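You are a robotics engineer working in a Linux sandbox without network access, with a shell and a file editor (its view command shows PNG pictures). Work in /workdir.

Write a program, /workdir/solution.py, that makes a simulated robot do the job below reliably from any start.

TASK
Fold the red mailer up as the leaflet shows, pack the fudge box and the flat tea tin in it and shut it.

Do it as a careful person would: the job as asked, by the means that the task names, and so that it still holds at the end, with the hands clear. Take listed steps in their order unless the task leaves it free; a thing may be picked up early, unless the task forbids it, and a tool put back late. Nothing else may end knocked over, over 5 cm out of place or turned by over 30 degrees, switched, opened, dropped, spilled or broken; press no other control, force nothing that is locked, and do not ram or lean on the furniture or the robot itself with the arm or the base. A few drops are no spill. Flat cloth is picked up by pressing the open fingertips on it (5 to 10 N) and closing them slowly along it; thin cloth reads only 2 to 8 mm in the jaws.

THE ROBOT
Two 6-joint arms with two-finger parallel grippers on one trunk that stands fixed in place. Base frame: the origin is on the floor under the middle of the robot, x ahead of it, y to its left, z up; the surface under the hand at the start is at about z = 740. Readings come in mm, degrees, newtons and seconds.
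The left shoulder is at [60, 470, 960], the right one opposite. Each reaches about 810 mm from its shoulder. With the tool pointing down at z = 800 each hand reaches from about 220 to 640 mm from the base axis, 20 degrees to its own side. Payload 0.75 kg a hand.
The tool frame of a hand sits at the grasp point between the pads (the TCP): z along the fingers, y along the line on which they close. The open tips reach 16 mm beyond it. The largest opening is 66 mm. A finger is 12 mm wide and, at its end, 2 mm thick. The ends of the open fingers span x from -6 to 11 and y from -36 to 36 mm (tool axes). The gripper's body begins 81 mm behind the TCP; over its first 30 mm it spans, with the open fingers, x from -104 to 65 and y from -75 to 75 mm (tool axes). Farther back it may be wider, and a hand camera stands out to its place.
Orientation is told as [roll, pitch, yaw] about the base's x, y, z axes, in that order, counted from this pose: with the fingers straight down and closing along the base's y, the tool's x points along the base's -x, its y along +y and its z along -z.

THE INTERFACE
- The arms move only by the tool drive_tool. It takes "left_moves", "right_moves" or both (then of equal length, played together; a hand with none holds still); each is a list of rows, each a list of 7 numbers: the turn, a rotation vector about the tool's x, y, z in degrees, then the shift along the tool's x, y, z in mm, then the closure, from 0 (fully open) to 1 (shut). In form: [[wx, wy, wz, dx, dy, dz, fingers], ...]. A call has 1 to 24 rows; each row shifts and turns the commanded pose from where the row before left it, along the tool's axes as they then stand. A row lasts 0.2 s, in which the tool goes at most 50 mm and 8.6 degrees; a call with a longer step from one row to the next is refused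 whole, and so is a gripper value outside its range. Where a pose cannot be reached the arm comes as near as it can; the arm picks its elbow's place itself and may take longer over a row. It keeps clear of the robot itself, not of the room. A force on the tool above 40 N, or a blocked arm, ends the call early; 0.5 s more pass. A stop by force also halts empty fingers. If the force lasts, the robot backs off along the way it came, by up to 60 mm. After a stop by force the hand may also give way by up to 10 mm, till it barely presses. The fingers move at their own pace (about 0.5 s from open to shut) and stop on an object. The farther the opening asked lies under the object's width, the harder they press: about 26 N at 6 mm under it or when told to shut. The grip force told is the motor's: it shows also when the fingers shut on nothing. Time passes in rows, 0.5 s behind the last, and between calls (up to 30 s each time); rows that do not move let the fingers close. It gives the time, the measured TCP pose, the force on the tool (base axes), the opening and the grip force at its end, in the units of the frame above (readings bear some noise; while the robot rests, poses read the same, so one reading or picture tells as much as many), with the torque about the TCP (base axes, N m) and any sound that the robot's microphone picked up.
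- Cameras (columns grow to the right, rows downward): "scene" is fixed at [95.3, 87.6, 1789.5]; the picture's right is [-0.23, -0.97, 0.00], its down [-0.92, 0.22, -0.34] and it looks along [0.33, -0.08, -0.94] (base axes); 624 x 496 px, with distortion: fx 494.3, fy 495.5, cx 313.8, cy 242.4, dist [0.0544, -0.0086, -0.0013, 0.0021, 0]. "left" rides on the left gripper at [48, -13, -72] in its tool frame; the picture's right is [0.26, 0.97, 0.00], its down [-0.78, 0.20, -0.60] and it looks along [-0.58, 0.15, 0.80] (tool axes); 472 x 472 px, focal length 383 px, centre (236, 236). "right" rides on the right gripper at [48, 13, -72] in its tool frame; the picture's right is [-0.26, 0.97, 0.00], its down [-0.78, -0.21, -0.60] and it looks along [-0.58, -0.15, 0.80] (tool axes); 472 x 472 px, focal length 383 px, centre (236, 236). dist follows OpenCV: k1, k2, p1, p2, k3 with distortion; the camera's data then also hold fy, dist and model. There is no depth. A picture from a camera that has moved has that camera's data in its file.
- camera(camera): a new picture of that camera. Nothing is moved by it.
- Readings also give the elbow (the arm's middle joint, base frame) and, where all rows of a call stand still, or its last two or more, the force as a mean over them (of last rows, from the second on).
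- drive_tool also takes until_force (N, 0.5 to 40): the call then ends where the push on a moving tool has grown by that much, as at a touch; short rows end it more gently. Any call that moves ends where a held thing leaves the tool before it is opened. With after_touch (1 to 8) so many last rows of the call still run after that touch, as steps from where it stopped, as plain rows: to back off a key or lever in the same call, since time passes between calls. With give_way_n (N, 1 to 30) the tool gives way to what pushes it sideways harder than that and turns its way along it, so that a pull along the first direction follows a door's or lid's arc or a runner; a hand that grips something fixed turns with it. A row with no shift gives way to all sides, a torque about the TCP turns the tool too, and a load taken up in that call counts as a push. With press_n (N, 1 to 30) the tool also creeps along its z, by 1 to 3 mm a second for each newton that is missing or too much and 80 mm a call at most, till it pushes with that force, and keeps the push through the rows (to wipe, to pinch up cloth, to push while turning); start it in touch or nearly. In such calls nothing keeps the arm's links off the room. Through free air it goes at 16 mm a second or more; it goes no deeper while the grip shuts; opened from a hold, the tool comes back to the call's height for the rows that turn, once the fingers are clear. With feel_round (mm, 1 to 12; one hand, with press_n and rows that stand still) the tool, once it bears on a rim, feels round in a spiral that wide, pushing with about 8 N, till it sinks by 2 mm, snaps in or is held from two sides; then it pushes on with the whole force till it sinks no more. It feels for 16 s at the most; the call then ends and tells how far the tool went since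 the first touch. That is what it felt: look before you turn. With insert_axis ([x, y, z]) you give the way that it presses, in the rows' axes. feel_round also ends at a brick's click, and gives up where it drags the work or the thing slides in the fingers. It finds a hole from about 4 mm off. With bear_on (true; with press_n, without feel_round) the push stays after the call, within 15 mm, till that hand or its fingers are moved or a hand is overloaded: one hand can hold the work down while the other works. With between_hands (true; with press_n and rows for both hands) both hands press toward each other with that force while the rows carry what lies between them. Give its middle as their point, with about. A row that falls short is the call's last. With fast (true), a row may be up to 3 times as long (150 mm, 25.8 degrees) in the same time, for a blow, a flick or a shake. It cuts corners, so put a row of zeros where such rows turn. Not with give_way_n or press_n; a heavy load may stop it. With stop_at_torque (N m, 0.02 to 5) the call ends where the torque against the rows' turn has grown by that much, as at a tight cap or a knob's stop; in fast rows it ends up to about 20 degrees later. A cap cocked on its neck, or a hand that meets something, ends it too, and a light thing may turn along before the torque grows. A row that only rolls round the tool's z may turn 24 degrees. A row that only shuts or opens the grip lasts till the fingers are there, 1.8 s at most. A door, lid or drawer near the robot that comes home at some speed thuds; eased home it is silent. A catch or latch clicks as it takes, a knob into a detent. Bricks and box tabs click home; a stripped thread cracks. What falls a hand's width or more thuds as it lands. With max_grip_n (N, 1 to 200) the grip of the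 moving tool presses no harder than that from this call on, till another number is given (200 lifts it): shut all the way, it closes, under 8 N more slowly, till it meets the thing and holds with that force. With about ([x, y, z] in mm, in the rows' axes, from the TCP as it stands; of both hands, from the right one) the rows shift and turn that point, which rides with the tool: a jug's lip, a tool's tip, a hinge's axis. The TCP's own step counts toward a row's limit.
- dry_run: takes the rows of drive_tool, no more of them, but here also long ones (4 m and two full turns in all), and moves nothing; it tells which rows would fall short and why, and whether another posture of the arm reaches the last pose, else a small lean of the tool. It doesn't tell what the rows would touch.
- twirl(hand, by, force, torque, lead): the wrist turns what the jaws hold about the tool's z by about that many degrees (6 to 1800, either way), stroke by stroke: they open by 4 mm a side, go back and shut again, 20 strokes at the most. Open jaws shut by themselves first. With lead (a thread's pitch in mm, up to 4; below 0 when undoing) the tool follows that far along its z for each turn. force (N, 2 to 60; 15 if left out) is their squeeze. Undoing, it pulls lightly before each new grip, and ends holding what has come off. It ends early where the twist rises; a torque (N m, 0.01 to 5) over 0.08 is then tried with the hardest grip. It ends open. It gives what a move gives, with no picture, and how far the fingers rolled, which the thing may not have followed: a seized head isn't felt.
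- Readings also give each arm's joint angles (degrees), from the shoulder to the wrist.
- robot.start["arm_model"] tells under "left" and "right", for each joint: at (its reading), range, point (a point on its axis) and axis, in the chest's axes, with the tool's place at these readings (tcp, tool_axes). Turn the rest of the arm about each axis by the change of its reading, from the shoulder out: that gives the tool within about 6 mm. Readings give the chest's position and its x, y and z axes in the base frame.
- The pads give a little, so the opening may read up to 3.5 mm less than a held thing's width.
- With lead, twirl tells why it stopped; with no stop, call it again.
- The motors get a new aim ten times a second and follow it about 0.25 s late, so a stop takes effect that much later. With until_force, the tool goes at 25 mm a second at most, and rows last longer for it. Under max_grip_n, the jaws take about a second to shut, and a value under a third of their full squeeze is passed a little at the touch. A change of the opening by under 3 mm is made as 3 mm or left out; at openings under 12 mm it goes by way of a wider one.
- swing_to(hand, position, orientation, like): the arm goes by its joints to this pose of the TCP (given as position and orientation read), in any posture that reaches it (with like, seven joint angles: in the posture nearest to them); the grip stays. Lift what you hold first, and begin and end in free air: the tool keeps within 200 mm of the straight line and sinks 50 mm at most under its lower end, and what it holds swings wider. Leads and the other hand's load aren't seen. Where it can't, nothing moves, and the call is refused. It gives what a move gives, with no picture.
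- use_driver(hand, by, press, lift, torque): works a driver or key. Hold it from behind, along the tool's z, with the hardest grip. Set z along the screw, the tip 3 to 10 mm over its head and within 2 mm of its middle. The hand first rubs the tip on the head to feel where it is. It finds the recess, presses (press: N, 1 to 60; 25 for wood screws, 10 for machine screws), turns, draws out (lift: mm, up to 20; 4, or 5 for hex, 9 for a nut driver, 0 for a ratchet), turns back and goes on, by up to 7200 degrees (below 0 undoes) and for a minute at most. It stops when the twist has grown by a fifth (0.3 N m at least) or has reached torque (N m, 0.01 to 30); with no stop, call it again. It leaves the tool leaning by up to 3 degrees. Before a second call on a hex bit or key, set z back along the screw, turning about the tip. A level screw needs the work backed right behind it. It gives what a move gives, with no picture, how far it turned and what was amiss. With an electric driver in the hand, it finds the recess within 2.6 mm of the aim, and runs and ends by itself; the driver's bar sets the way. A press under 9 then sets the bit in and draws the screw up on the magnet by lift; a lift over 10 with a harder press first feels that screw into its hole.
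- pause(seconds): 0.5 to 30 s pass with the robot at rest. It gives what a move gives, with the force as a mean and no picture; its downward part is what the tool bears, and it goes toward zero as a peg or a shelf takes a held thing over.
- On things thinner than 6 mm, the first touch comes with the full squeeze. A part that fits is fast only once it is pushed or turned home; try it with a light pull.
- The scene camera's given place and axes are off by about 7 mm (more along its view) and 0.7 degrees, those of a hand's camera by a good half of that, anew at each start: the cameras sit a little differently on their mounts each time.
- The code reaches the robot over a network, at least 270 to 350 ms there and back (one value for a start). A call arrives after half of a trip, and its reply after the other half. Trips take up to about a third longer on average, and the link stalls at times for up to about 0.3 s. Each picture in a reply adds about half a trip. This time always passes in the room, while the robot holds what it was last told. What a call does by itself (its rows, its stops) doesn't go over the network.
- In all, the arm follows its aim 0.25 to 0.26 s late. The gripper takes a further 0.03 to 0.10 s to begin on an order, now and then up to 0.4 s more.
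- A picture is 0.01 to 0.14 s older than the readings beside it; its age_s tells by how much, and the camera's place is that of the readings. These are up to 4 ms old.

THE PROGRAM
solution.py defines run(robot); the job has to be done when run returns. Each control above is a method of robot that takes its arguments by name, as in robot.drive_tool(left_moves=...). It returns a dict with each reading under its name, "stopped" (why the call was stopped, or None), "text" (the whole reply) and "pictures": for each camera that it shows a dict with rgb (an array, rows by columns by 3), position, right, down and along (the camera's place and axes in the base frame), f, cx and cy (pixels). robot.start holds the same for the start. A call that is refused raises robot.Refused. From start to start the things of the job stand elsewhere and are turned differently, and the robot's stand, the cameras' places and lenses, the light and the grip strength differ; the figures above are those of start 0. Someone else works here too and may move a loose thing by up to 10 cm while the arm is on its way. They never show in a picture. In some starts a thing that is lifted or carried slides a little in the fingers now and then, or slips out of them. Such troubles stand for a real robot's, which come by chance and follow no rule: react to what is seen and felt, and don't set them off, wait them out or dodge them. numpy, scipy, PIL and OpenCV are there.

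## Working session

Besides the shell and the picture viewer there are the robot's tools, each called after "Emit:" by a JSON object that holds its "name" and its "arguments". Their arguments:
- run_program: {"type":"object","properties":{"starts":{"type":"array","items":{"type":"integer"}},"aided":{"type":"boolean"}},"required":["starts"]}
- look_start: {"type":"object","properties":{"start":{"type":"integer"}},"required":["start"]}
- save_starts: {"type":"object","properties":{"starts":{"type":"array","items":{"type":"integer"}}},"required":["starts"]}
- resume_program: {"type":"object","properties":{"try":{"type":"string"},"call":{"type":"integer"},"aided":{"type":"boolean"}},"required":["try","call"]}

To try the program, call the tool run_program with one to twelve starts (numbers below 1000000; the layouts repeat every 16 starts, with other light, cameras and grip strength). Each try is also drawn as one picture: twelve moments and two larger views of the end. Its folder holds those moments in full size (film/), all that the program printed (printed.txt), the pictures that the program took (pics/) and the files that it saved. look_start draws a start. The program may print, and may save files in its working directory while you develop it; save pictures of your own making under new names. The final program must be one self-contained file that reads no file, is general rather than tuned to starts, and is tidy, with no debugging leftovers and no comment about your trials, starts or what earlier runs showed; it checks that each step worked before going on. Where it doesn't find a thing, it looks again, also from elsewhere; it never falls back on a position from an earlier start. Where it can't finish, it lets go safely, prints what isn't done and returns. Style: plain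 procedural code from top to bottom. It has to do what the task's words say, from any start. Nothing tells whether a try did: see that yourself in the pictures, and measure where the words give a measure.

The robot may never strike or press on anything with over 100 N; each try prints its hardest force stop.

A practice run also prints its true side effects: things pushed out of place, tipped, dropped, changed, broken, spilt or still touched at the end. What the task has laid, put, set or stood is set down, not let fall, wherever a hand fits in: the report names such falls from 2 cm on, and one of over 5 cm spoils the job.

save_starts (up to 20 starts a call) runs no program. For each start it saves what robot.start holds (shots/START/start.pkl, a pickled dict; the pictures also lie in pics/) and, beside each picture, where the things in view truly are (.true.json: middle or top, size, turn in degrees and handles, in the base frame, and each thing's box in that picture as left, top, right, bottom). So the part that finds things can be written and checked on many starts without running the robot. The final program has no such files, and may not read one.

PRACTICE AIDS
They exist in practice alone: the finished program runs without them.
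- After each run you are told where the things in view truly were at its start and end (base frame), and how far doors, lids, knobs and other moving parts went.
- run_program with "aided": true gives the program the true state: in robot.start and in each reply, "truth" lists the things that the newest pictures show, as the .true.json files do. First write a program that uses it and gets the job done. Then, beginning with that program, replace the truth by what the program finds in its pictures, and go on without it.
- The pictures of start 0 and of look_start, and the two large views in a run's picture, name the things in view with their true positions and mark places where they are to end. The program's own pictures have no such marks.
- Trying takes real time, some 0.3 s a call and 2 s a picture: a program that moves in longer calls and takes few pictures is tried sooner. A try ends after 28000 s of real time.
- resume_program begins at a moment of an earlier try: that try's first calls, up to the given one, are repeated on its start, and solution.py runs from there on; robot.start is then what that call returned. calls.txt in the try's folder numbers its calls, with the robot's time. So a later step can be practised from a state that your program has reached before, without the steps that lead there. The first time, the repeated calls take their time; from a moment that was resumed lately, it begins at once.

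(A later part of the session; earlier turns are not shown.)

```bash
cd /workdir; cat src/30_model.py src/40_acts.py src/45_place.py src/50_walls.py
```

```text
# ---------------------------------------------------------------- the mailer's panels

END = {"left": -1, "right": 1}  # the end of the base, along its x, that each hand works on


def mirrored(half):
    return half + [(-x, y) for x, y in half[::-1]]


def panel_table():
    """For each panel: the panel that it hangs on, the way out from that, the crease's place and the outline."""
    ear = [(85, 54.5), (129, 54.5), (131.8, 56), (131.8, 91.8), (108, 105.9), (85, 107.5)]
    wing = [(77.3, 112), (90, 115.3), (100.8, 122.3), (112.6, 134.4), (125.6, 153.8), (125.6, 185.3), (77.3, 202.3)]
    tuck = [(72.2, 209)] + [(51.2 + 21 * cos(a), 240 + 21 * sin(a)) for a in (0, 30, 60, 90)]
    table = {"base": (None, (0, 0), 0, mirrored([(88, -51.5), (88, 51.5)])),
             "front": ("base", (0, -1), 51.5, mirrored([(85, -51.5), (85, -109.8), (10, -109.8), (6, -101.5)])),
             "back": ("base", (0, 1), 51.5, mirrored([(85, 51.5), (85, 110)])),
             "lid": ("back", (0, 1), 110, mirrored([(77.3, 110), (77.3, 209)])),
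             "tuck": ("lid", (0, 1), 209, mirrored(tuck))}
    for side, s in END.items():
        for name, parent, outline in (
                ("front ear", "front", [(x, -y) for x, y in ear]), ("back ear", "back", ear), ("wing", "lid", wing),
                ("outer", "base", [(88, -53), (146.5, -53), (146.5, 53), (88, 53)]),
                ("top", side + " outer", [(146.5, -48.5), (153, -48.5), (153, 48.5), (146.5, 48.5)]),
                ("inner", side + " top", [(153, -48.5), (208.7, -45.6), (208.7, 45.6), (153, 48.5)])):
            table[f"{side} {name}"] = parent, (s, 0), outline[0][0], [(s * x, y) for x, y in outline]
    return {name: (parent, np.array([*out, 0.0]), crease, np.array([(x, y, CARD / 2) for x, y in outline]))
            for name, (parent, out, crease, outline) in table.items()}


PANELS = panel_table()


def panel_poses(folds):
    """Axes and origin that take each panel from the flat blank to where the folds put it."""
    poses = {"base": (np.eye(3), np.zeros(3))}
    for name, (parent, out, crease, _) in list(PANELS.items())[1:]:
        angle, pivot = folds.get(name, 0.0), out * crease + UP * CARD / 2
        bend = rot_x(out[1] * angle) if out[1] else rot_y(-out[0] * angle)
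        axes, origin = poses[parent]
        poses[name] = axes @ bend, origin + axes @ (pivot - bend @ pivot)
    return poses


# ---------------------------------------------------------------- working on the mailer

def along_box(v):
    return rot_z(STATE["box"][2]) @ np.array(v, float)


def tool(fingers, x):
    """Tool axes from directions in the mailer's frame."""
    return frame(along_box(fingers), along_box(x))


def own(hand, v):
    """A point or direction that is told for the right hand, mirrored for the left."""
    return np.array(v, float) * [END[hand], 1, 1]


def leaning(hand, tilt, toward, roll):
    """Axes of a tool whose top leans to the heading `toward` and whose x has the heading `roll`.

    Headings count from the hand's own end of the mailer (0) to the lid (90)."""
    if hand == "left":
        toward, roll = 180 - toward, 180 - roll
    return rot_z(STATE["box"][2] + toward) @ rot_y(tilt) @ rot_z(roll - toward - 180) @ TOOL_DOWN


def spot(point, axes, at=TIP, gap=None, push=(0, 0, 0)):
    """A station in the mailer's frame."""
    return station(to_room(point), axes, at, gap, along_box(push))


def shifted(goal, by=(0, 0, 0), back=0.0, **changes):
    """A station without its push, moved in the mailer's frame and drawn back along the fingers."""
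    return dict(goal, **{"point": goal["point"] + along_box(by) - back * goal["axes"][:, 2], "push": np.zeros(3), **changes})


def here(hand):
    return station(true_point(hand), wanted_pose(hand)[1])


def tip_place(hand, at=TIP):
    return to_box(true_point(hand, at))


def bent(name, angle):
    """The folds with one panel at an angle; an inner wall shares its angle with the narrow wall top."""
    if name.endswith("inner"):
        top = np.interp(angle, [0, 105], [0, 90])
        return {**STATE["folds"], name: angle - top, name.replace("inner", "top"): top}
    return {**STATE["folds"], name: angle}


def crease(name, folds):
    """A panel's crease at its middle, the way out along the panel, and the way that its inner face looks."""
    _, out, place, _ = PANELS[name]
    axes, origin = panel_poses(folds)[name]
    return origin + axes @ (out * place + UP * CARD / 2), axes @ out, axes @ UP


def go_aloft(robot, hand):
    swing_joints(robot, {hand: [np.r_[ALOFT, STATE[hand]["want"][3:]]]}, rest=0)


def travel_to(robot, hand, q, gap=None):
    """Takes a free hand to a posture; the wrist turns high up at the side."""
    now = STATE[hand]["want"]
    postures = [np.r_[ALOFT, now[3:]], np.r_[ALOFT, q[3:]], q]
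    if q[4] * now[4] < 0:
        middle = np.r_[ALOFT, (now[3:] + q[3:]) / 2]
        middle[4] = 25 * np.sign(now[4])
        swing_joints(robot, {hand: [postures.pop(0), middle]}, rest=0)
        swing_to(robot, hand, np.r_[middle[:4], 25 * np.sign(q[4]), middle[5]])
    swing_joints(robot, {hand: postures}, gap=gap)
    if np.linalg.norm(lag(hand)) > 7:
        say("resync", hand)
        swing_to(robot, hand, q)


def travel(robot, hand, goal, near=(0, 0, 0, 0, 60, 0)):
    """Takes a free hand to a station, in the posture nearest to `near`."""
    q = inverse(hand, goal["point"] - goal["axes"] @ goal["at"], goal["axes"], near)
    if not within_limits(q):
        raise Failed(f"the {hand} arm cannot reach {np.round(goal['point'])}")
    travel_to(robot, hand, q, goal["gap"])


def watch(robot, hands, *names):
    """Brings free hands to where they see the mailer from the side, and measures it; the named folds may be far off."""
    for hand in hands:
        if np.abs(STATE[hand]["want"] - WATCHING).max() > 0.1:
            travel_to(robot, hand, WATCHING, 66.0)
    survey(robot, hands, names)


def lies_at(place, within):
    return np.all(np.abs((STATE["box"] - place) * [1, 1, 0] + wrap(STATE["box"][2] - place[2]) * UP) < within)


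def check_hold(robot, holder, *names):
    """Looks whether the mailer is still where the holding hand went for it."""
    before = STATE["box"]
    watch(robot, [OTHER[holder]], *names)
    if not lies_at(before, [14, 14, 8]):
        raise Failed("the mailer has moved")


def check_grip(hand, what):
    if not 1.0 < opening(hand) < 5:
        raise Failed(f"the {hand} hand has missed the {what}")


def leading_corner(axes, way=-UP):
    """The corner of the shut fingertips that comes first when they move along `way` in the mailer's frame."""
    return TIP + [5, 1.5, 0] * np.clip(5 * along_box(way) @ axes, -1, 1)


def finger_tip(axes, side, gap):
    """The inner edge of the tip of that open finger which lies towards `side`."""
    return TIP + [0, np.sign(axes[:, 1] @ along_box(side)) * gap / 2, 0]


def hold_down(robot, hand, place, lean, push=(0, 0, -14), above=(0, 0, 90)):
    axes = leaning(hand, *lean)
    goal = spot(own(hand, place), axes, leading_corner(axes), gap=0.0)
    travel(robot, hand, shifted(goal, own(hand, above)))
    move(robot, {hand: [shifted(goal, 12 * UP)]}, step=15, rest=0)
    move(robot, {hand: [goal, dict(goal, push=along_box(own(hand, push)))]}, step=4)


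def lift_off(robot, hands, by=70.0):
    move(robot, {hand: [shifted(here(hand), k * UP) for k in (0, 8, by)] for hand in hands}, step=15)


def prise_up(robot, hand, name, length, beside, x, top=80.0):
    """Butts an upright fingertip against the edge of a flat panel and lets friction take the panel up."""
    pivot, out, _ = crease(name, bent(name, 0))
    axes = tool(-UP - 0.14 * out, x)
    at = finger_tip(axes, out, 44)
    edge = (pivot + beside + out * length) * [1, 1, 0]
    travel(robot, hand, spot(edge + 6 * out + 70 * UP, axes, at, 44.0))
    move(robot, {hand: [spot(edge + 6 * out + 8 * UP, axes, at)]}, step=15, rest=0)
    move(robot, {hand: [spot(edge + 4 * out, axes, at, push=-2 * UP), spot(edge, axes, at, push=-8 * out - 2 * UP)]}, step=3)
    say("edge", hand, at)
    beside = beside + out * np.clip((tip_place(hand, at) - edge) @ out, -4, 1)
    route = []
    for angle in np.linspace(0, top, 12)[1:]:
        pivot, way, face = crease(name, bent(name, angle))
        route.append(spot(pivot + beside + way * length - face, axes, at, push=-8 * cos(angle) * out - 5 * sin(angle) * UP))
    move(robot, {hand: route}, step=7, rest=0)
    say("top", hand, at)
    move(robot, {hand: [spot(pivot + beside + way * (length + 16), axes, at)]}, step=6)


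def let_go(robot, hand, gap=30.0):
    p, axes = wanted_pose(hand)
    goal = station(p + axes @ TIP, axes)
    move(robot, {hand: [goal, dict(goal, gap=gap)]}, step=3, rest=2)
    move(robot, {hand: [shifted(goal, 30 * UP, 50)]}, step=10, rest=0)


# ---------------------------------------------------------------- bringing the mailer into place

BLANK_PLACE = np.array([333.0, 10, -77])
TRAY_PLACE = np.array([380.0, 0, -90])
BLANK_MIDDLE = np.array([0.0, 40, CARD])
PRESS_SPOTS = np.array([(s * x, y, CARD) for s in (1, -1) for x, y in (
    (118, 15), (65, -28), (35, -80), (65, 80), (55, 135), (20, 150), (55, 180), (20, 15))])


def shove_routes(spots, goal):
    """The ways of two fingertips that first shift the blank and then turn it about its middle."""
    box, middle = STATE["box"], to_room(BLANK_MIDDLE, goal)
    change = wrap(goal[2] - box[2])
    poses = [(to_room(BLANK_MIDDLE), box[2])] + [(middle, box[2] + k * change) for k in np.linspace(0, 1, int(abs(change) / 6) + 2)]
    return {hand: np.array([centre + rot_z(yaw) @ (point - BLANK_MIDDLE) for centre, yaw in poses]) for hand, point in spots.items()}


def shove_merit(spots, goal):
    """How well two fingertips keep apart, within easy reach, and clear of the robot's platform and the leaflet."""
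    routes = shove_routes(spots, goal)
    both = np.vstack(list(routes.values()))
    reach = max(np.linalg.norm((points - shoulder(hand))[:, :2], axis=1).max() for hand, points in routes.items())
    return min((routes["left"] - routes["right"])[:, 1].min() - 90, 4 * (both[:, 0].min() - 250), 4 * (485 - both[:, 0].max()),
               3 * (610 - reach))


def shove(robot, goal):
    """Presses two fingertips on the flat card and slides it to a new place and turn."""
    spots = PRESS_SPOTS if STATE["folds"]["front"] < 20 else PRESS_SPOTS[[0, 8]]
    spots = max(({"left": a, "right": b} for a in spots for b in spots), key=lambda pair: shove_merit(pair, goal))
    routes, before = {}, STATE["box"]
    for hand, points in shove_routes(spots, goal).items():
        axes = frame([-0.1, -0.45 * SIDE[hand], -1], [-1, 0, 0])
        drags = np.diff(points, axis=0, prepend=points[:1])
        routes[hand] = [station(point, axes, leading_corner(axes), 0.0, 4 * drag / (np.linalg.norm(drag) + 2) - 6 * UP)
                        for point, drag in zip(points, drags)]
        travel(robot, hand, shifted(routes[hand][0], 80 * UP))
    move(robot, {hand: [shifted(routes[hand][0], 12 * UP)] for hand in SIDE}, step=15, rest=0)
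    move(robot, {hand: [shifted(routes[hand][0]), routes[hand][0]] for hand in SIDE}, step=4)
    survey(robot, [])
    if lies_at(before, [14, 14, 8]):
        move(robot, routes, step=12)
        STATE["box"] = goal
    say("shoved", SIDE)
    lift_off(robot, SIDE, 80)
    watch(robot, SIDE)


def place_blank(robot):
    for _ in range(7):
        if lies_at(BLANK_PLACE, [8, 14, 6]):
            return
        change = wrap(BLANK_PLACE[2] - STATE["box"][2])
        yaw = STATE["box"][2] + change / np.ceil(abs(change) / 80 + 0.01)
        shove(robot, np.r_[(to_room(BLANK_MIDDLE, BLANK_PLACE) - rot_z(yaw) @ BLANK_MIDDLE)[:2], wrap(yaw)])
    raise Failed("the flat mailer cannot be slid into place")


def carried(goal, box):
    """A station as it would be with the mailer at another place and turn."""
    return dict(goal, point=to_room(to_box(goal["point"]), box), axes=rot_z(box[2] - STATE["box"][2]) @ goal["axes"])


def carry(robot, goal):
    """Takes the mailer by its front wall and slides it to a new place and turn."""
    hand = "left" if STATE["box"][1] > 30 else "right"
    pivot, up, _ = crease("front", STATE["folds"])
    grip = spot(pivot + own(hand, [32, 0, 0]) + 41 * up, leaning(hand, 12, -40, 180), gap=26.0)
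    travel(robot, hand, shifted(grip, 70 * UP))
    move(robot, {hand: [grip, dict(grip, gap=0.0)]}, step=7, rest=3)
    say("grip", hand)
    check_grip(hand, "front wall")
    grip = carried(grip, goal)
    move(robot, {hand: [dict(grip, gap=0.0)]}, step=8, swing=3, rest=2)
    STATE["box"] = goal
    move(robot, {hand: [grip, shifted(grip, 70 * UP)]}, step=8, rest=0)
    say("carried", hand)
    watch(robot, SIDE)


def place_tray(robot):
    for _ in range(4):
        if lies_at(TRAY_PLACE, [12, 17, 4]):
            return
        carry(robot, TRAY_PLACE)
    raise Failed("the mailer cannot be slid into place")


# ---------------------------------------------------------------- front and back wall

# For wall angles of 0, 30, 60, 90, 120, 140 and 160: the ear's angle, and the fingers' slant within the ear's plane.
WALL_ANGLES = [0, 30, 60, 90, 120, 140, 160]
EAR_GRIPS = {"front": ([45, 40, 25, 0, -12, -24, -34], [0, 15, 32, 45, 45, 42, 37], -1, [0, 0, 0, 90, 50, -50]),
             "back": ([45, 40, 25, 0, -20, -30, -35], [0, 15, 28, 30, 30, 28, 24], 1, [0, 0, 0, -110, -50, 150])}


def ear_grip(wall, angle, ear=None, gap=None, down=0.0):
    """The right hand on a wall's right ear, close to the ear's crease."""
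    ears, slants, flip, _ = EAR_GRIPS[wall]
    slant, name = np.interp(angle, WALL_ANGLES, slants), f"right {wall} ear"
    folds = {wall: angle, name: np.interp(angle, WALL_ANGLES, ears) if ear is None else ear}
    (pivot, up, _), out = crease(wall, folds), crease(name, folds)[1]
    axes = tool(-out * cos(slant) - up * sin(slant), flip * (out * sin(slant) - up * cos(slant)))
    return spot(pivot + [85, 0, 0] + 42 * up + 11 * out, axes, gap=gap, push=-down * UP)


def raise_wall(robot, wall, top=150.0):
    """Takes a wall by its ear and bends it far enough over that it springs back to about upright."""
    name, folds = f"right {wall} ear", STATE["folds"]
    place_blank(robot)
    hold_down(robot, "left", [25, -4, CARD], (22, -2, 180))
    say("hold", "left")
    check_hold(robot, "left")
    if folds[wall] < 25 and folds[name] < 30:
        prise_up(robot, "right", name, 46.8, 65 * PANELS[wall][1], [0, -1, 0], 95)
        folds[name] = 45.0
        lift_off(robot, ["right"], 50)
        check_hold(robot, "left", name)
        if folds[name] < 25:
            raise Failed(f"the {name} has not come up")
    start = max(folds[wall], 0.0)
    grip = ear_grip(wall, start, folds[name], 17.0)
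    travel(robot, "right", shifted(grip, 50 * UP, 55), EAR_GRIPS[wall][3])
    move(robot, {"right": [shifted(grip, back=55)]}, step=12, rest=0)
    move(robot, {"right": [grip]}, step=6)
    say("around", "right")
    move(robot, {"right": [dict(grip, gap=0.0)]}, step=2, rest=3)
    say(f"grip {opening('right')}", "right")
    check_grip("right", name)
    move(robot, {"right": [ear_grip(wall, a, down=a / 12) for a in np.linspace(start, 60, 11)[1:]]}, step=5)
    folds.update({wall: 60, name: 25})
    say("60", "right")
    move(robot, {"left": [shifted(here("left"), by) for by in ([0, 0, 0], [0, 0, 10], [-25, 0, 80], [-170, 0, 130])]}, step=20)
    move(robot, {"right": [ear_grip(wall, a, down=np.interp(a, [120, top], [5, 10])) for a in np.linspace(60, top, 16)[1:]]},
         step=5, rest=3)
    folds.update({wall: top, name: -25})
    say("over", "right")
    move(robot, {"right": [ear_grip(wall, a, down=4) for a in np.linspace(top, 98, 8)[1:]]}, step=6)
    folds.update({wall: 85, name: 3})
    say("back", "right")
    grip = ear_grip(wall, 90, gap=24.0)
    move(robot, {"right": [grip, shifted(grip, back=70)]}, step=8, rest=0)
    move(robot, {"right": [shifted(grip, [40, 0, 70], 70)]}, step=15, rest=0)
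    watch(robot, SIDE, wall, name)
    return folds[wall] > 74
```

```bash
cd /workdir; cat src/55_ears.py src/60_rolls.py src/90_run.py dev/harness.py dev/full.py dev/b.sh dev/log.py
```

```text
# ---------------------------------------------------------------- ears

# Rows of an ear's angle and the tool's lean at it.
EAR_LEANS = {"front": [(-30, 50, -6, 35), (30, 50, -12, 35), (75, 50, -9, 46), (120, 49, -1, 62), (158, 49, 7, 77)],
             "back": [(-30, 48, 30, 146), (30, 46, 19, 128), (75, 46, 4, 110), (120, 47, -8, 93), (158, 48, -18, 77)]}


def lean_at(table, angle):
    columns = np.array(table, float).T
    return [np.interp(angle, columns[0], column) for column in columns[1:]]


def ear_push(hand, wall, angle, force=0.0):
    """The shut fingertips low on the outside of an ear, where they cannot bend its wall back."""
    name = f"{hand} {wall} ear"
    _, out, face = crease(name, {wall: 90, name: angle})
    axes = leaning(hand, *lean_at(EAR_LEANS[wall], angle))
    clear = CARD / 2 + np.abs(along_box(face) @ axes) @ [5, 1.5, 0]
    point = own(hand, [85, 52.5 * PANELS[wall][1][1], np.interp(angle, [30, 158], [14, 9.5])]) + 36 * out - clear * face
    return spot(point, axes, gap=0.0, push=force * face)


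def fold_ear(robot, hand, wall, top=158.0):
    """Pushes an ear round until it nearly lies along its wall, so that it springs back to about square."""
    name = f"{hand} {wall} ear"
    start = ear_push(hand, wall, -30)
    travel(robot, hand, shifted(start, 20 * UP, 70), [0, 0, 0, -90, -50, -40])
    move(robot, {hand: [start]}, step=10, rest=0)
    STATE["folds"][name] = top
    move(robot, {hand: [ear_push(hand, wall, a, np.interp(a, [0, 90], [0, 3])) for a in np.linspace(-30, top, 21)[1:]]},
         step=7, rest=2)
    say(f"{wall} {top}", hand)
    back = [ear_push(hand, wall, a) for a in np.linspace(top, 72, 8)[1:]]
    STATE["folds"][name] = 87.0
    move(robot, {hand: back + [shifted(back[-1], back=90)]}, step=12, swing=8, rest=0)


def fold_ears(robot, hand):
    names = {wall: f"{hand} {wall} ear" for wall in ("front", "back")}
    place_tray(robot)
    hold_down(robot, OTHER[hand], [30, -6, CARD], (16, -30, 90))
    say("hold", OTHER[hand])
    check_hold(robot, OTHER[hand])
    for wall, name in names.items():
        if STATE["folds"][name] < 72:
            fold_ear(robot, hand, wall)
    lift_off(robot, [OTHER[hand]], 90)
    watch(robot, SIDE, *names.values())
    return all(STATE["folds"][name] >= 72 for name in names.values())


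# ---------------------------------------------------------------- the double side walls

def on_inner_wall(hand, outer, inner, radius):
    """A point on the outside of an inner wall, and the way that the wall folds there."""
    name = f"{hand} inner"
    pivot, way, face = crease(name, {**bent(name, inner), f"{hand} outer": outer})
    return pivot + radius * way - face * CARD / 2, face


def lift_side(robot, hand):
    """Prises an inner wall off the table and, by its root, stands the outer wall up."""
    name, folds = f"{hand} inner", STATE["folds"]
    if folds[f"{hand} outer"] + folds[f"{hand} top"] + folds[name] < 25:
        prise_up(robot, hand, name, 55.7, [0, -30, 0], [0, 1, 0], 95)
        folds.update({f"{hand} outer": 10, f"{hand} top": 40, name: 6})
        say("prised", hand)
        lift_off(robot, [hand], 50)
    axes, route = leaning(hand, 50, -5, 45), []
    for outer, inner in zip(np.linspace(8, 83, 10), np.linspace(46, 52, 10)):
        point, face = on_inner_wall(hand, outer, inner, 12)
        route.append(spot(point + [0, -10, 0], axes, leading_corner(axes, face), 0.0, face * outer / 30))
    travel(robot, hand, shifted(route[0], own(hand, [60, 0, 30]), 30), [0, 0, 0, -90, -50, -40])
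    move(robot, {hand: [shifted(route[0], own(hand, [50, 0, -4])), shifted(route[0])] + route[1:]}, step=7)
    say("lifted", hand)
    folds.update({f"{hand} outer": 40, f"{hand} top": 33, name: 4})
    move(robot, {hand: [shifted(goal) for goal in route[:2:-1]] + [shifted(route[3], back=70)]}, step=10)


def grip_front(robot, hand):
    """Holds the mailer down by its front wall, with the wall upright."""
    axes = leaning(hand, 24, 0, 180)
    pivot, up, _ = crease("front", STATE["folds"])
    grip = spot(pivot + own(hand, [42, 0, 0]) + 40 * up, axes, gap=36.0)
    travel(robot, hand, shifted(grip, 70 * UP))
    STATE["folds"]["front"] = 90.0
    upright = spot(pivot + own(hand, [42, 0, 40]), axes, gap=0.0)
    move(robot, {hand: [grip, upright]}, step=7, rest=3)
    check_grip(hand, "front wall")
    move(robot, {hand: [dict(upright, push=-10 * UP)]})


def straighten_back(robot, hand):
    """Draws the back wall upright by a folded ear, so that an inner wall can pass it."""
    name, route = f"{hand} back ear", []
    for angle in (STATE["folds"]["back"], 93):
        folds = {"back": angle, name: 88}
        (pivot, up, _), out = crease("back", folds), crease(name, folds)[1]
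        route.append(spot(pivot + own(hand, [85, 0, 0]) + 30 * up + 34 * out, leaning(hand, angle - 60, -88, 90), gap=0.0))
    travel(robot, hand, shifted(route[0], back=70, gap=30.0))
    move(robot, {hand: [dict(route[0], gap=30.0), route[0]]}, step=7, rest=3)
    check_grip(hand, name)
    STATE["folds"]["back"] = 93.0
    move(robot, {hand: [route[1], dict(route[1], push=-10 * UP)]}, step=4, swing=4)
    say("straight", hand)
    let_go(robot, hand)
    STATE["folds"]["back"] = 85.0
    watch(robot, SIDE, "back")


# The way of the inner fingertip over a side wall. Columns: its distance from the mailer's middle and its height, the
# tool's lean outward and to the front, the push inward and downward, and the opening. Bearing close to the crease, the
# fingertip draws the narrow wall top along, which would else leave the whole fold to the inner wall's crease.
ROLL_WAY = [(160, 52, 15, 8, 0, 0, 17.5), (136, 53, 15, 8, 1, 0, 17.5), (113.5, 66, 20, 5, 1, 0, 17.5),
            (97, 70.5, 24, 2, 1, 0, 17.5), (84, 71, 27, 1, 3, 1, 17.5), (77.5, 66.5, 27, 1, 4, 5, 17.5),
            (74.5, 60, 27, 1, 3, 6, 17.5), (74.5, 54, 27, 1, 1, 6, 17.5), (74.5, 47, 20, 4, 0, 6, 17.5),
            (69, 33, 8, 10, 0, 2, 23.0), (65, 16, 0, 16, 0, 0, 25.0), (84.5, 16, 0, 16, 0, 0, 0.0)]


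def astride(hand, x, z, outward, frontward, inward, down, gap):
    lean = rot_x(frontward) @ rot_y(END[hand] * outward)
    axes = tool(lean @ -UP, lean @ [0, 1, 0])
    return spot(own(hand, [x, max(-6 - 0.35 * z, -24), z]), axes, finger_tip(axes, own(hand, [-1, 0, 0]), gap), gap,
                own(hand, [-inward, 0, -down]))


def pinch_side(robot, hand):
    """Wipes an inner wall down with the open jaws, pinches it against the outer one and lets go again."""
    route = [astride(hand, *row) for row in ROLL_WAY]
    travel(robot, hand, shifted(route[0], back=40))
    move(robot, {hand: route[:2]}, step=8, rest=0)
    say("at", hand, route[0]["at"])
    for k, goal in enumerate(route[2:]):
        move(robot, {hand: [goal]}, step=4)
        say(f"roll {k + 2} gap {opening(hand)}", hand, goal["at"])
    squeeze(robot, hand, 0.0)
    say(f"shut {opening(hand)}", hand)
    limit_grip(robot, hand, 7)
    say(f"light {opening(hand)} {STATE['reply'][hand + '_grasp_force']}", hand)
    for z, down in ((14, 5), (11, 10), (9, 13)):
        move(robot, {hand: [astride(hand, 84.5, z, 0, 16, 0, down, 0.0)]}, step=1.5, rest=2)
        say(f"slide {opening(hand)} {STATE['reply'][hand + '_grasp_force']}", hand)
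    limit_grip(robot, hand)
    move(robot, {hand: [astride(hand, 72, z, 0, 16, 0, 0, 26.0) for z in (15, 78)]}, step=8, rest=0)


def press_top(robot, hand):
    """Presses with the edge of the shut fingertips across a side wall's top, so that its tab goes home."""
    top = spot(own(hand, [81, -6, 62]), leaning(hand, 18, -95, 55), gap=0.0)
    move(robot, {hand: [shifted(top, 20 * UP), shifted(top, 10 * UP)]}, step=8, swing=8, rest=0)
    say("above", hand)
    move(robot, {hand: [top, dict(top, push=-8 * UP)]}, step=4, rest=2)
    say("pressed", hand)
    move(robot, {hand: [shifted(top), shifted(top, 60 * UP)]}, step=10, rest=0)


def roll_side(robot, hand):
    """Stands a side wall up and rolls its inner wall in, until the tab clicks into its slot."""
    folds, holder, names = STATE["folds"], OTHER[hand], [f"{hand} {part}" for part in ("outer", "top", "inner")]
    place_tray(robot)
    if folds["back"] < 84 and folds[f"{holder} outer"] < 20:
        straighten_back(robot, holder)
    grip_front(robot, holder)
    say("hold", holder)
    check_hold(robot, holder)
    if folds[names[0]] < 25:
        lift_side(robot, hand)
        check_hold(robot, holder, *names)
        if folds[names[0]] < 25:
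            raise Failed(f"the {hand} side wall has not come up")
    clicks = STATE["clicks"]
    pinch_side(robot, hand)
    press_top(robot, hand)
    folds.update(zip(names, (90, 92, 88)), back=89)
    say("rolled", hand)
    let_go(robot, holder)
    watch(robot, SIDE, *names)
    return STATE["clicks"] > clicks and folds[names[0]] > 80


# ---------------------------------------------------------------- the job

def withdraw(robot, hand):
    """Lets go of whatever a hand is at and takes it up and away; an item is set down at the side first."""
    if any(holds(hand, name) for name in SIZES):
        goal = item_grip(hand, np.array([380, SIDE[hand] * ASIDE, TRAY_PLACE[2]]))
        move(robot, {hand: [dict(here(hand), point=true_point(hand) * [1, 1, 0] + (TABLE + 95) * UP)]}, step=10, rest=0)
        move(robot, {hand: [shifted(goal, 90 * UP)]}, step=15, rest=0)
        set_down(robot, hand, goal)
    elif true_point(hand)[2] < TABLE + 230:
        gripping = 1.0 < opening(hand) < 60 and STATE[hand]["gap"] < opening(hand)
        goal = dict(here(hand), gap=min(opening(hand) + 12, 66) if gripping else None)
        move(robot, {hand: [goal, shifted(goal, 30 * UP, 70)]}, step=8, rest=0)
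    go_aloft(robot, hand)


def see_to(robot, what, step, *details):
    """Does a step, which tells whether it has worked, up to four times."""
    for _ in range(4):
        try:
            if step(robot, *details):
                say("DONE " + what)
                return
            print(f"Trying again: {what}.")
        except Failed as trouble:
            print(f"Trying again: {what}, since {trouble}.")
            for hand in SIDE:
                withdraw(robot, hand)
            watch(robot, SIDE, *PANELS)
    raise Failed(what)


def fold_and_pack(robot):
    take_arms(robot)
    calibrate(robot)
    find_items(robot, *SIZES)
    for name in SIZES:
        see_to(robot, f"moving the {name} aside", move_aside, name)
    watch(robot, SIDE)
    for wall in ("front", "back"):
        see_to(robot, f"standing the {wall} wall up", raise_wall, wall)
    for hand in ("right", "left"):
        see_to(robot, f"folding the {hand} ears in", fold_ears, hand)
    for hand in ("right", "left"):
        see_to(robot, f"rolling the {hand} side wall in", roll_side, hand)
    for name, bottom in (("fudge box", CARD), ("flat tea tin", CARD + 17)):
        see_to(robot, f"packing the {name}", pack, name, bottom)
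    for hand in ("right", "left"):
        see_to(robot, f"folding the lid's {hand} flaps", fold_flaps, hand)
    see_to(robot, "shutting the lid", shut_lid, "left")


import pickle, os, traceback
np.set_printoptions(linewidth=220, suppress=True, precision=1)
DEV = dict(n=0, truth=None, log=[], parts={})
SHORT = {'front wall':'F','back wall':'B','lid':'LID','tuck flap':'TUCK'}
for _s in ('left','right'):
    for _a,_b in (('front ear','fe'),('back ear','be'),('outer wall','out'),('wall top','top'),('inner wall','in'),('lid wing','wing')): SHORT[_s+' '+_a]=_s[0].upper()+_b
class Spy:
    def __init__(s, r): s.r=r; s.start=r.start; s.Refused=r.Refused; DEV['truth']=r.start.get('truth')
    def __getattr__(s, name):
        def call(**k):
            r=getattr(s.r,name)(**k); DEV['n']+=1
            if r.get('truth') is not None: DEV['truth']=r['truth']
            if r.get('stopped'): print('   !!',DEV['n'],r['stopped'][:150])
            odd={a:b for a,b in r.items() if not a.startswith(('left','right','chest')) and a not in('stopped','text','clock','truth','pictures','taken')}
            odd.pop('stops so far',0); odd={a:b for a,b in odd.items() if not a.startswith('stopped')}
            if odd: print('   ##',DEV['n'],odd)
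            return r
        return call
def angles():
    t=DEV['truth'] or []; o={SHORT[a['name'][11:]]:a['now'] for a in t if 'now' in a}
    for side,S in (('left','L'),('right','R')):
        w=[a for a in t if a['name'][11:]==side+' inner wall']
        if w and S+'top' not in o and S+'out' in o and w[0].get('handles'):
            w=w[0]; d=np.array(w['handles'][0])-w['pivot']; out=np.cross(UP,w['axis']); tot=np.degrees(np.arctan2(d[2],d@out))%360
            o[S+'top']=wrap(tot-o[S+'out']-o[S+'in'])
    DEV['parts'].update(o)
    m=[(a['centre'],a['yaw'],a['tilt']) for a in t if a['name']=='red mailer']
    return ' '.join(f'{k}={v:.0f}' for k,v in sorted(o.items()) if abs(v)>=2 and not (k[1:] in ('in','out','top','be','fe') and DEV.get('terse') and abs(v-90)<7))+(' box %.0f %.0f %.0f yaw %.0f tilt %.0f'%(*m[0][0],m[0][1],m[0][2]) if m else '')
def say(tag='',hands=(),at=TIP):
    s=''
    for h in ([hands] if isinstance(hands,str) else hands):
        p,ax=wanted_pose(h); s+=f' {h[0]}:{to_box(true_point(h,at))} e{(true_point(h,at)-p-ax@at)@rot_z(STATE["box"][2])} F{np.round(force_on(h)@rot_z(STATE["box"][2]))}'
    print(f'[{DEV["n"]} {STATE["reply"].get("clock",0):.0f}s] {tag}{s} | {angles()}'); pickle.dump((STATE,DEV['n'],DEV['truth'],DEV['parts']),open(f'{DEV["n"]}.ck','wb'))
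def snap(robot,cam,name):
    p=look(robot,cam); cv2.imwrite(f'{name}.png',p['rgb'][...,::-1]); pickle.dump((p,DEV['truth'],{k:v for k,v in STATE.items()}),open(name+'.pic','wb')); return p
def checkpoint(name):
    print('CHECKPOINT',name,'call',DEV['n'],'clock',STATE['reply'].get('clock')); pickle.dump((STATE,DEV['n'],DEV['truth'],DEV['parts']),open(name+'.ck','wb'))
def restore(path):
    s,DEV['n'],DEV['truth'],*p=pickle.load(open('/workdir/runs/'+path+'.ck','rb')); STATE.update(s); DEV['parts'].update(*p); STATE['folds']=defaultdict(float,STATE.get('folds',{}))
def run(robot):
    try: main(Spy(robot))
    except Exception: print(traceback.format_exc()[-900:])
def bx(v): return rot_z(STATE['box'][2])@np.array(v,float)
def stn(p,ax,**k):
    if 'push' in k: k['push']=bx(k['push'])
    return station(to_room(p),ax,**k)
def goto(robot,h,p,ax,gap=0.0,at=TIP):
    swing_joints(robot,{h:[inverse(h,to_room(p)-ax@at,ax,STATE[h]['want'])]},gap=gap)
def hyst(robot,h):
    q0=STATE[h]['want'].copy(); out=[]
    for w in [1,.6,.2,-.2,-.5,-.8,-1.1,-1.4,-1.8,-1.2,-.6,0,.5,.8,1.1,1.4,1.8,-1,1,-1]:
        STATE[h]['way']=np.full(6,float(w)); send(robot,{h:[(*aim_for(h),1.0)]*2}); print(w,np.round((true_joints(h)-q0)/FRICTION,1))
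    STATE[h]['way']=-np.ones(6)
PIV={'front wall':(0,-51.5),'back wall':(0,51.5),'left outer wall':(-88,0),'right outer wall':(88,0)}
def tbox():
    t=DEV['truth']; m=[a for a in t if a['name']=='red mailer']
    if not m: return None
    A=[(0,0)];B=[m[0]['centre'][:2]]
    for a in t:
        if a['name'][11:] in PIV: A.append(PIV[a['name'][11:]]); B.append(a['pivot'][:2])
    A=np.array(A,float);B=np.array(B,float)
    return fit(lambda b:(A@rot_z(b[2])[:2,:2].T+b[:2]-B).ravel(),[*m[0]['centre'][:2],m[0]['yaw']],[5,5,.5],[1],3)
def track():
    b=tbox()
    if b is None: return
    if 'gauge' not in STATE: STATE['gauge']=STATE['box']-b
    STATE['box']=b+STATE['gauge']
LONG={'F':'front','B':'back','LID':'lid','TUCK':'tuck'}
for _s in ('left','right'):
    for _a,_b in (('front ear','fe'),('back ear','be'),('outer','out'),('top','top'),('inner','in'),('wing','wing')): LONG[_s[0].upper()+_b]=_s+' '+_a
def seen(robot,**k):
    """truth stands in for vision; k = expected (for dry runs)"""
    angles(); track(); STATE['folds'].update({LONG[a]:b for a,b in DEV['parts'].items()})

def tpos(h,at=TIP):
    b=tbox()
    return to_box(true_point(h,at),b+STATE['gauge']) if b is not None else None
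def stepwise(robot,routes,tag='',**k):
    for i in range(max(map(len,routes.values()))):
        move(robot,{h:[r[i]] for h,r in routes.items()},rest=0,**k)
        s=''
        for h in SIDE:
            at=routes[h][i]['at'] if h in routes else TIP; p,ax=wanted_pose(h)
            s+=f' {h[0]}:{tpos(h,at)} e{(true_point(h,at)-p-ax@at)@rot_z(STATE["box"][2])} F{np.round(force_on(h)@rot_z(STATE["box"][2]))}'
        print(f'{tag}{i}{s} | {angles()}')

def true_item(name):
    t=[a for a in DEV['truth'] if a['name'].startswith(name)]
    if t: DEV['item'+name]=(t[0]['centre'],t[0]['yaw'],t[0]['tilt'])
    c,yaw,tilt=DEV['item'+name]; b=STATE['box']-STATE['gauge']
    return np.r_[to_room(to_box(c,b))[:2],yaw+STATE['gauge'][2]]
def items_said():
    b=STATE['box']-STATE['gauge']
    print('   items',[(a['name'][:5],to_box(a['centre'],b).round(),round(wrap(a['yaw']-b[2],180)),a['tilt']) for a in DEV['truth'] if a['name'][0]=='f'])


def keep(robot,cams,tag,extra=None):
    """pictures with the truth that goes with them"""
    import copy
    pics=[]; tr={}; DEV['fresh']={}
    for c in cams:
        pics.append(look(robot,c)); old=dict(DEV['parts']); DEV['parts'].clear(); angles(); DEV['fresh'].update(DEV['parts']); DEV['parts'].update({**old,**DEV['fresh']})
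        for a in DEV['truth'] or []: tr[a['name']]=a
    DEV['truth']=list(tr.values()); angles()
    pickle.dump(dict(pics=[dict(p,rgb=cv2.imencode('.png',p['rgb'])[1]) for p in pics],truth=DEV['truth'],parts=dict(DEV['parts']),fresh=DEV['fresh'],tbox=tbox(),state=copy.deepcopy(STATE),tag=tag,extra=extra),open(f'v{DEV["n"]:03d}.set','wb'))
    return pics
def survey(robot,hands,names=()):
    keep(robot,['scene',*hands],'survey',names); track(); STATE['folds'].update({LONG[a]:b for a,b in DEV['parts'].items()})
def locate_item(robot,cam,name):
    keep(robot,[cam],'item',name)
    if 'gauge' not in STATE: track()
    STATE['items'][name]=true_item(name.split()[0])
def is_packed(robot,name,bottom):
    items_said(); return np.abs(to_box([*true_item(name.split()[0])[:2],0])[:2]).max()<40
def main(robot):
    DEV['terse']=1
    fold_and_pack(robot)
#!/bin/bash
cd /workdir; cat src/*.py dev/harness.py "$@" > solution.py; python3 -m py_compile solution.py && echo built
"""python3 dev/log.py run from to keys : angles from the checkpoints"""
import sys,pickle,glob,re,os
from collections import defaultdict
d='/workdir/runs/'+sys.argv[1]; a,b=int(sys.argv[2]),int(sys.argv[3]); keys=sys.argv[4].split(',')
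tags={}
for l in open(d+('/log.txt' if os.path.exists(d+'/log.txt') else '/printed.txt')):
    m=re.match(r'\[(\d+)[^\]]*\] (.*?)( [lr]:| \|)',l)
    if m: tags[int(m[1])]=m[2][:10]
out=[]
for n in sorted(tags):
    if a<=n<=b:
        P=pickle.load(open(f'{d}/{n}.ck','rb'))[3]; out.append(f'{n} {tags[n]}:'+','.join(f'{P.get(k,0):.0f}' for k in keys))
print(' | '.join(out))
```

```bash
cd /workdir; cat src/70_pack.py src/80_lid.py
```

```text
# ---------------------------------------------------------------- packing

SIZES = {"fudge box": (100, 52, 17), "flat tea tin": (90, 54, 17)}
GRIP_HEIGHT = 6.0
ASIDE = 385.0


def item_grip(hand, place, bottom=0.0, gap=None, slant=0.0):
    """The jaws across the width of an item that lies at (x, y, turn) in the room; the tool leans along its length."""
    axes = rot_z(place[2]) @ rot_x(slant) @ rot_z(-STATE["box"][2]) @ leaning(hand, 12, 0, 180)
    point = [*place[:2], TABLE + bottom + GRIP_HEIGHT] + rot_z(place[2]) @ own(hand, [4, 0, 0])
    return station(point, axes, gap=gap)


def ease(hand, goal):
    """How far, in mm or degrees, a hand at a station stays from the robot's platform and the ends of its joints."""
    p = goal["point"] - goal["axes"] @ goal["at"]
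    q, corners = inverse(hand, p, goal["axes"]), p + HAND_CORNERS @ goal["axes"].T
    if q is None:
        return -np.inf
    return min(np.maximum(corners[:, 0] - 180, corners[:, 2] - 833).min(), (q - LIMITS[:, 0]).min(), (LIMITS[:, 1] - q).min())


def best_grip(hand, place):
    """Of the ways to take an item, one that is easy and needs little turning on the way to the mailer."""
    grips = [(item_grip(hand, place + [0, 0, half], gap=66.0, slant=slant),
              abs(slant) / 2 + abs(wrap(place[2] + half - TRAY_PLACE[2])) / 40) for half in (0, 180) for slant in (0, 12, -12)]
    return max(grips, key=lambda grip: min(ease(hand, grip[0]), 12) - grip[1])[0]


def holds(hand, name):
    return STATE[hand]["gap"] == 0 and abs(opening(hand) - SIZES[name][1] + 1) < 3.5


def pick(robot, hand, name):
    """Looks at an item from close by, takes it and gives the station of the grip."""
    for _ in range(3):
        place = STATE["items"][name]
        grip = best_grip(hand, place)
        travel(robot, hand, shifted(dict(grip, point=grip["point"] + 55 * grip["axes"][:, 0]), 120 * UP))
        locate_item(robot, hand, name)
        if np.linalg.norm((STATE["items"][name] - place)[:2]) < 25:
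            break
    grip = best_grip(hand, STATE["items"][name])
    move(robot, {hand: [shifted(grip, 70 * UP), shifted(grip, 26 * UP)]}, step=15, swing=8)
    say("above", hand)
    aim = dict(grip, point=grip["point"] - 0.8 * lag(hand) * [1, 1, 0])
    move(robot, {hand: [shifted(aim, 15 * UP), aim]}, step=5)
    say("around", hand)
    if lag(hand)[2] > 6:
        raise Failed(f"a finger has come down on the {name}")
    squeeze(robot, hand, 0.0)
    say(f"grip {opening(hand)}", hand)
    if not holds(hand, name):
        raise Failed(f"the {hand} hand has missed the {name}")
    return dict(grip, gap=0.0)


def set_down(robot, hand, goal):
    move(robot, {hand: [shifted(goal, 8 * UP), dict(goal, push=-2 * UP)]}, step=10, carrying=True)
    squeeze(robot, hand, 66.0)
    move(robot, {hand: [shifted(goal, gap=66.0), shifted(goal, 70 * UP, gap=66.0)]}, step=12, rest=0)


def find_items(robot, *names):
    """Finds items on the table in the scene picture, with the arms out of the way."""
    for hand in SIDE:
        if np.abs(STATE[hand]["want"] - PARKED).max() > 15:
            travel_to(robot, hand, PARKED, 66.0)
    for name in names:
        locate_item(robot, "scene", name)


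def in_the_way(name):
    _, y, yaw = STATE["items"][name]
    return abs(y) - np.abs([sin(yaw), cos(yaw)]) @ SIZES[name][:2] / 2 < 285


def move_aside(robot, name):
    """Slides an item out to the side, clear of where the hands will work."""
    if in_the_way(name):
        hand = "left" if STATE["items"][name][1] > 0 else "right"
        grip = pick(robot, hand, name)
        point = np.array([np.clip(grip["point"][0], 330, 440), SIDE[hand] * ASIDE, grip["point"][2]])
        swing = heading(point - shoulder(hand)) - heading(grip["point"] - shoulder(hand))
        goal = dict(grip, point=point, axes=rot_z(swing) @ grip["axes"])
        move(robot, {hand: [shifted(grip, 8 * UP)]}, rest=0, carrying=True)
        set_down(robot, hand, goal)
        STATE["items"][name][:2] = goal["point"][:2]
        say("aside", hand)
        find_items(robot, name)
    return not in_the_way(name)


def hold_tray(robot, hand):
    """Presses on a side wall's top, with the edge of the fingertips aslant so that it cannot wedge in a crease."""
    hold_down(robot, hand, [88, 0, 61.5], (40, -4, 220), [-2, 0, -12], [70, -25, 60])
    say("hold", hand)
    check_hold(robot, hand)


def put_in(robot, hand, name, bottom):
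    """Comes in over the front wall, so that the hand's body presses the lid back, and sets the item down."""
    goal = shifted(item_grip(hand, STATE["box"], bottom), [0, 1.5, 0])
    front = shifted(goal, [0, -45, 84 - bottom])
    move(robot, {hand: [shifted(front, own(hand, [170, 0, 6])), front]}, step=20, swing=8, carrying=True)
    say("front", hand)
    STATE["folds"]["lid"] = -30.0
    move(robot, {hand: [shifted(goal, [0, -25, 70 - bottom]), shifted(goal, [0, 0, 68 - bottom])]}, step=8, carrying=True)
    say("over", hand)
    move(robot, {hand: [shifted(goal, 12 * UP)]}, step=7, carrying=True)
    say("low", hand)
    move(robot, {hand: [dict(goal, push=-3 * UP)]}, step=3, carrying=True)
    say("down", hand)
    low_enough = lag(hand)[2] < 13
    if low_enough:
        squeeze(robot, hand, SIZES[name][1] + 6)
        say("open", hand)
    move(robot, {hand: [shifted(goal), shifted(goal, [0, 0, 68 - bottom]), front]}, step=8, rest=0)
    STATE["folds"]["lid"] = -4.0
    if not low_enough:
        raise Failed(f"the {name} does not go down into the mailer")


def pack(robot, name, bottom):
    place_tray(robot)
    find_items(robot, name)
    hand = "left" if STATE["items"][name][1] > 0 else "right"
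    hold_tray(robot, OTHER[hand])
    grip = pick(robot, hand, name)
    move(robot, {hand: [shifted(grip, 90 * UP)]}, step=12, rest=0, carrying=True)
    put_in(robot, hand, name, bottom)
    lift_off(robot, [OTHER[hand]])
    watch(robot, SIDE)
    return is_packed(robot, name, bottom)


# ---------------------------------------------------------------- the lid

FROM_THE_SIDE = [0, 0, 0, -90, -50, 50]


def tuck_grip(hand, angle, lid=0.0, gap=None):
    """The jaws on the tuck flap's end, coming from the side."""
    pivot, way, _ = crease("tuck", {"back": 90, "lid": lid, "tuck": angle})
    inward = own(hand, [-1, 0, 0])
    return spot(pivot + own(hand, [52, 0, 0]) + 24 * way, tool(inward * cos(12) - way * sin(12), -way), gap=gap)


def crease_tuck(robot, hand, top=112.0):
    """Bends the tuck flap over, so that it springs back to about half way."""
    folds = STATE["folds"]
    grip = tuck_grip(hand, folds["tuck"], folds["lid"], 36.0)
    travel(robot, hand, shifted(grip, back=70), FROM_THE_SIDE)
    move(robot, {hand: [grip]}, step=8)
    squeeze(robot, hand, 0.0)
    say(f"grip {opening(hand)}", hand)
    check_grip(hand, "tuck flap")
    move(robot, {hand: [tuck_grip(hand, a) for a in np.linspace(folds["tuck"], top, 13)[1:]]}, swing=7, rest=2)
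    say("tuck", hand)
    folds.update(tuck=56.0, lid=-2.0)
    grip = tuck_grip(hand, 66, gap=24.0)
    move(robot, {hand: [tuck_grip(hand, a) for a in np.linspace(top, 66, 5)[1:]] + [grip]}, swing=7, rest=2)
    move(robot, {hand: [shifted(grip, back=70)]}, step=10, rest=0)
    say("free", hand)


def wing_grip(hand, angle, gap=None):
    pivot, out, _ = crease(f"{hand} wing", {"back": 90, f"{hand} wing": angle})
    return spot([*pivot[:2], 114] + 20 * out, leaning(hand, 62, -angle, -angle), gap=gap)


def crease_wing(robot, hand, top=88.0):
    """Twists a wing in the jaws, which breaks its crease without pushing the mailer about."""
    name = f"{hand} wing"
    grip = wing_grip(hand, STATE["folds"][name], 36.0)
    travel(robot, hand, shifted(grip, back=70), FROM_THE_SIDE)
    move(robot, {hand: [grip]}, step=8)
    squeeze(robot, hand, 0.0)
    say(f"grip {opening(hand)}", hand)
    check_grip(hand, name)
    move(robot, {hand: [wing_grip(hand, a) for a in np.linspace(STATE["folds"][name], top, 13)[1:]]}, swing=5, rest=2)
    say("wing", hand)
    STATE["folds"][name] = 44.0
    grip = wing_grip(hand, 45, 24.0)
    move(robot, {hand: [wing_grip(hand, a) for a in np.linspace(top, 45, 7)[1:]] + [grip]}, swing=5, rest=2)
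    move(robot, {hand: [shifted(grip, back=55)]}, step=8, rest=0)


# Rows of a wing's angle, the tool's lean at it and the opening.
WING_WAY = [(10, 54, 12, 24), (65, 54, 6, 36), (100, 54, 0, 36), (135, 54, 0, 32),
            (150, 54, 0, 20), (164, 54, 0, 11)]


def at_wing(hand, angle, force=0.0):
    """The front fingertip on the outside of a wing, low down, where it has little hold on the lid."""
    _, out, face = crease(f"{hand} wing", {"back": 90, f"{hand} wing": angle})
    *lean, gap = lean_at(WING_WAY, angle)
    axes = leaning(hand, *lean, 0)
    clear = CARD / 2 + np.abs(along_box(face) @ axes) @ [5, 1.5 * (angle < 90), 0]
    point = own(hand, [77.3, 52, 87]) + 27 * out - clear * face
    return spot(point, axes, finger_tip(axes, [0, -1, 0], gap), gap, force * face)


def pinch_wing(robot, hand):
    """Pushes a wing round and pinches it against the lid, so that it springs back to about square."""
    name = f"{hand} wing"
    start = at_wing(hand, 10)
    move(robot, {hand: [shifted(start, back=70), start]}, step=10, swing=8, rest=0)
    STATE["folds"][name] = 161.0
    move(robot, {hand: [at_wing(hand, a, np.interp(a, [30, 65, 110], [0, 3, 2])) for a in np.linspace(10, 135, 16)[1:]]}, step=7)
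    move(robot, {hand: [at_wing(hand, 150), at_wing(hand, 164)]}, step=4, rest=2)
    say(f"pinch {opening(hand)}", hand)
    back = [at_wing(hand, a) for a in (135, 115, 100)]
    STATE["folds"][name] = 88.0
    move(robot, {hand: back + [shifted(back[-1], own(hand, [14, 0, 0])), shifted(back[-1], own(hand, [14, 0, 0]), 80)]},
         step=10, rest=0)


def fold_flaps(robot, hand):
    """Folds the lid's wing at one end, and the tuck flap if that is still straight."""
    folds, name = STATE["folds"], f"{hand} wing"
    place_tray(robot)
    hold_tray(robot, OTHER[hand])
    if folds["tuck"] < 42:
        crease_tuck(robot, hand)
    if folds[name] < 30:
        crease_wing(robot, hand)
    else:
        travel(robot, hand, shifted(at_wing(hand, 10), back=70), FROM_THE_SIDE)
    if folds[name] < 82:
        pinch_wing(robot, hand)
    lift_off(robot, [OTHER[hand]])
    watch(robot, SIDE, "tuck", name)
    return folds["tuck"] >= 42 and folds[name] >= 82


# Rows of the lid's angle, the tuck flap's angle and the tool's lean to the front.
SHUTTING_WAY = [(0, 38, -10), (2, 62, -12), (10, 84, -12), (24, 98, -6), (38, 110, 0), (48, 117, 5), (56, 118, 9),
                (63, 115, 11), (69, 110, 12)]


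def over_lid(hand, lid, lean):
    turned = rot_x(lean) @ rot_y(END[hand] * np.interp(lid, [0, 50], [26, 10]))
    return tool(turned @ -UP, turned @ own(hand, [-1, 0, 0]))


def round_corner(hand, lid, tuck, lean):
    """The front fingertip on the tuck flap and, across the crease from it, the back one on the lid."""
    folds = {"back": 90, "lid": lid, "tuck": tuck}
    (pivot, way, face), lid_face = crease("tuck", folds), crease("lid", folds)[2]
    axes, front = over_lid(hand, lid, lean), 26 * way - face * CARD / 2
    gap = (front @ lid_face + CARD / 2) / (-lid_face @ [0, cos(lean), sin(lean)]) + np.interp(lid, [2, 24], [14, 0])
    return spot(pivot + own(hand, [14, 0, 0]) + front, axes, finger_tip(axes, [0, -1, 0], gap), gap,
                -np.interp(lid, [10, 30, 56, 69], [3, 6, 6, 3]) * UP)


def on_lid(hand, lid, radius, force):
    """The back one of the wide open fingers on the lid; the front one passes outside the front wall."""
    pivot, way, face = crease("lid", {"back": 90, "lid": lid})
    axes = over_lid(hand, lid, 12)
    point = pivot + own(hand, [14, 0, 0]) + radius * way - face * CARD / 2
    return spot(point, axes, finger_tip(axes, [0, 1, 0], 64), 64.0, force * face)


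def shut_lid(robot, hand):
    """Brings the lid down with the tuck flap bent in, so that the flap slips in behind the front wall."""
    folds = STATE["folds"]
    place_tray(robot)
    hold_tray(robot, OTHER[hand])
    route = [round_corner(hand, *row) for row in SHUTTING_WAY]
    travel(robot, hand, shifted(route[0], 30 * UP))
    for row, goal in zip(SHUTTING_WAY, route):
        folds.update(lid=row[0], tuck=row[1])
        move(robot, {hand: [goal]}, step=4)
        say(f"shut {row} {goal['gap']:.0f} {opening(hand)}", hand, goal["at"])
    for row in ((69, 55, 3), (80, 60, 4), (90, 64, 6)):
        folds.update(lid=row[0], tuck=90.0)
        goal = on_lid(hand, *row)
        move(robot, {hand: [goal]}, step=3)
        say(f"press {row}", hand, goal["at"])
    lift_off(robot, [hand], 110)
    lift_off(robot, [OTHER[hand]])
    watch(robot, SIDE, "lid", "tuck")
    return folds["lid"] > 84
```

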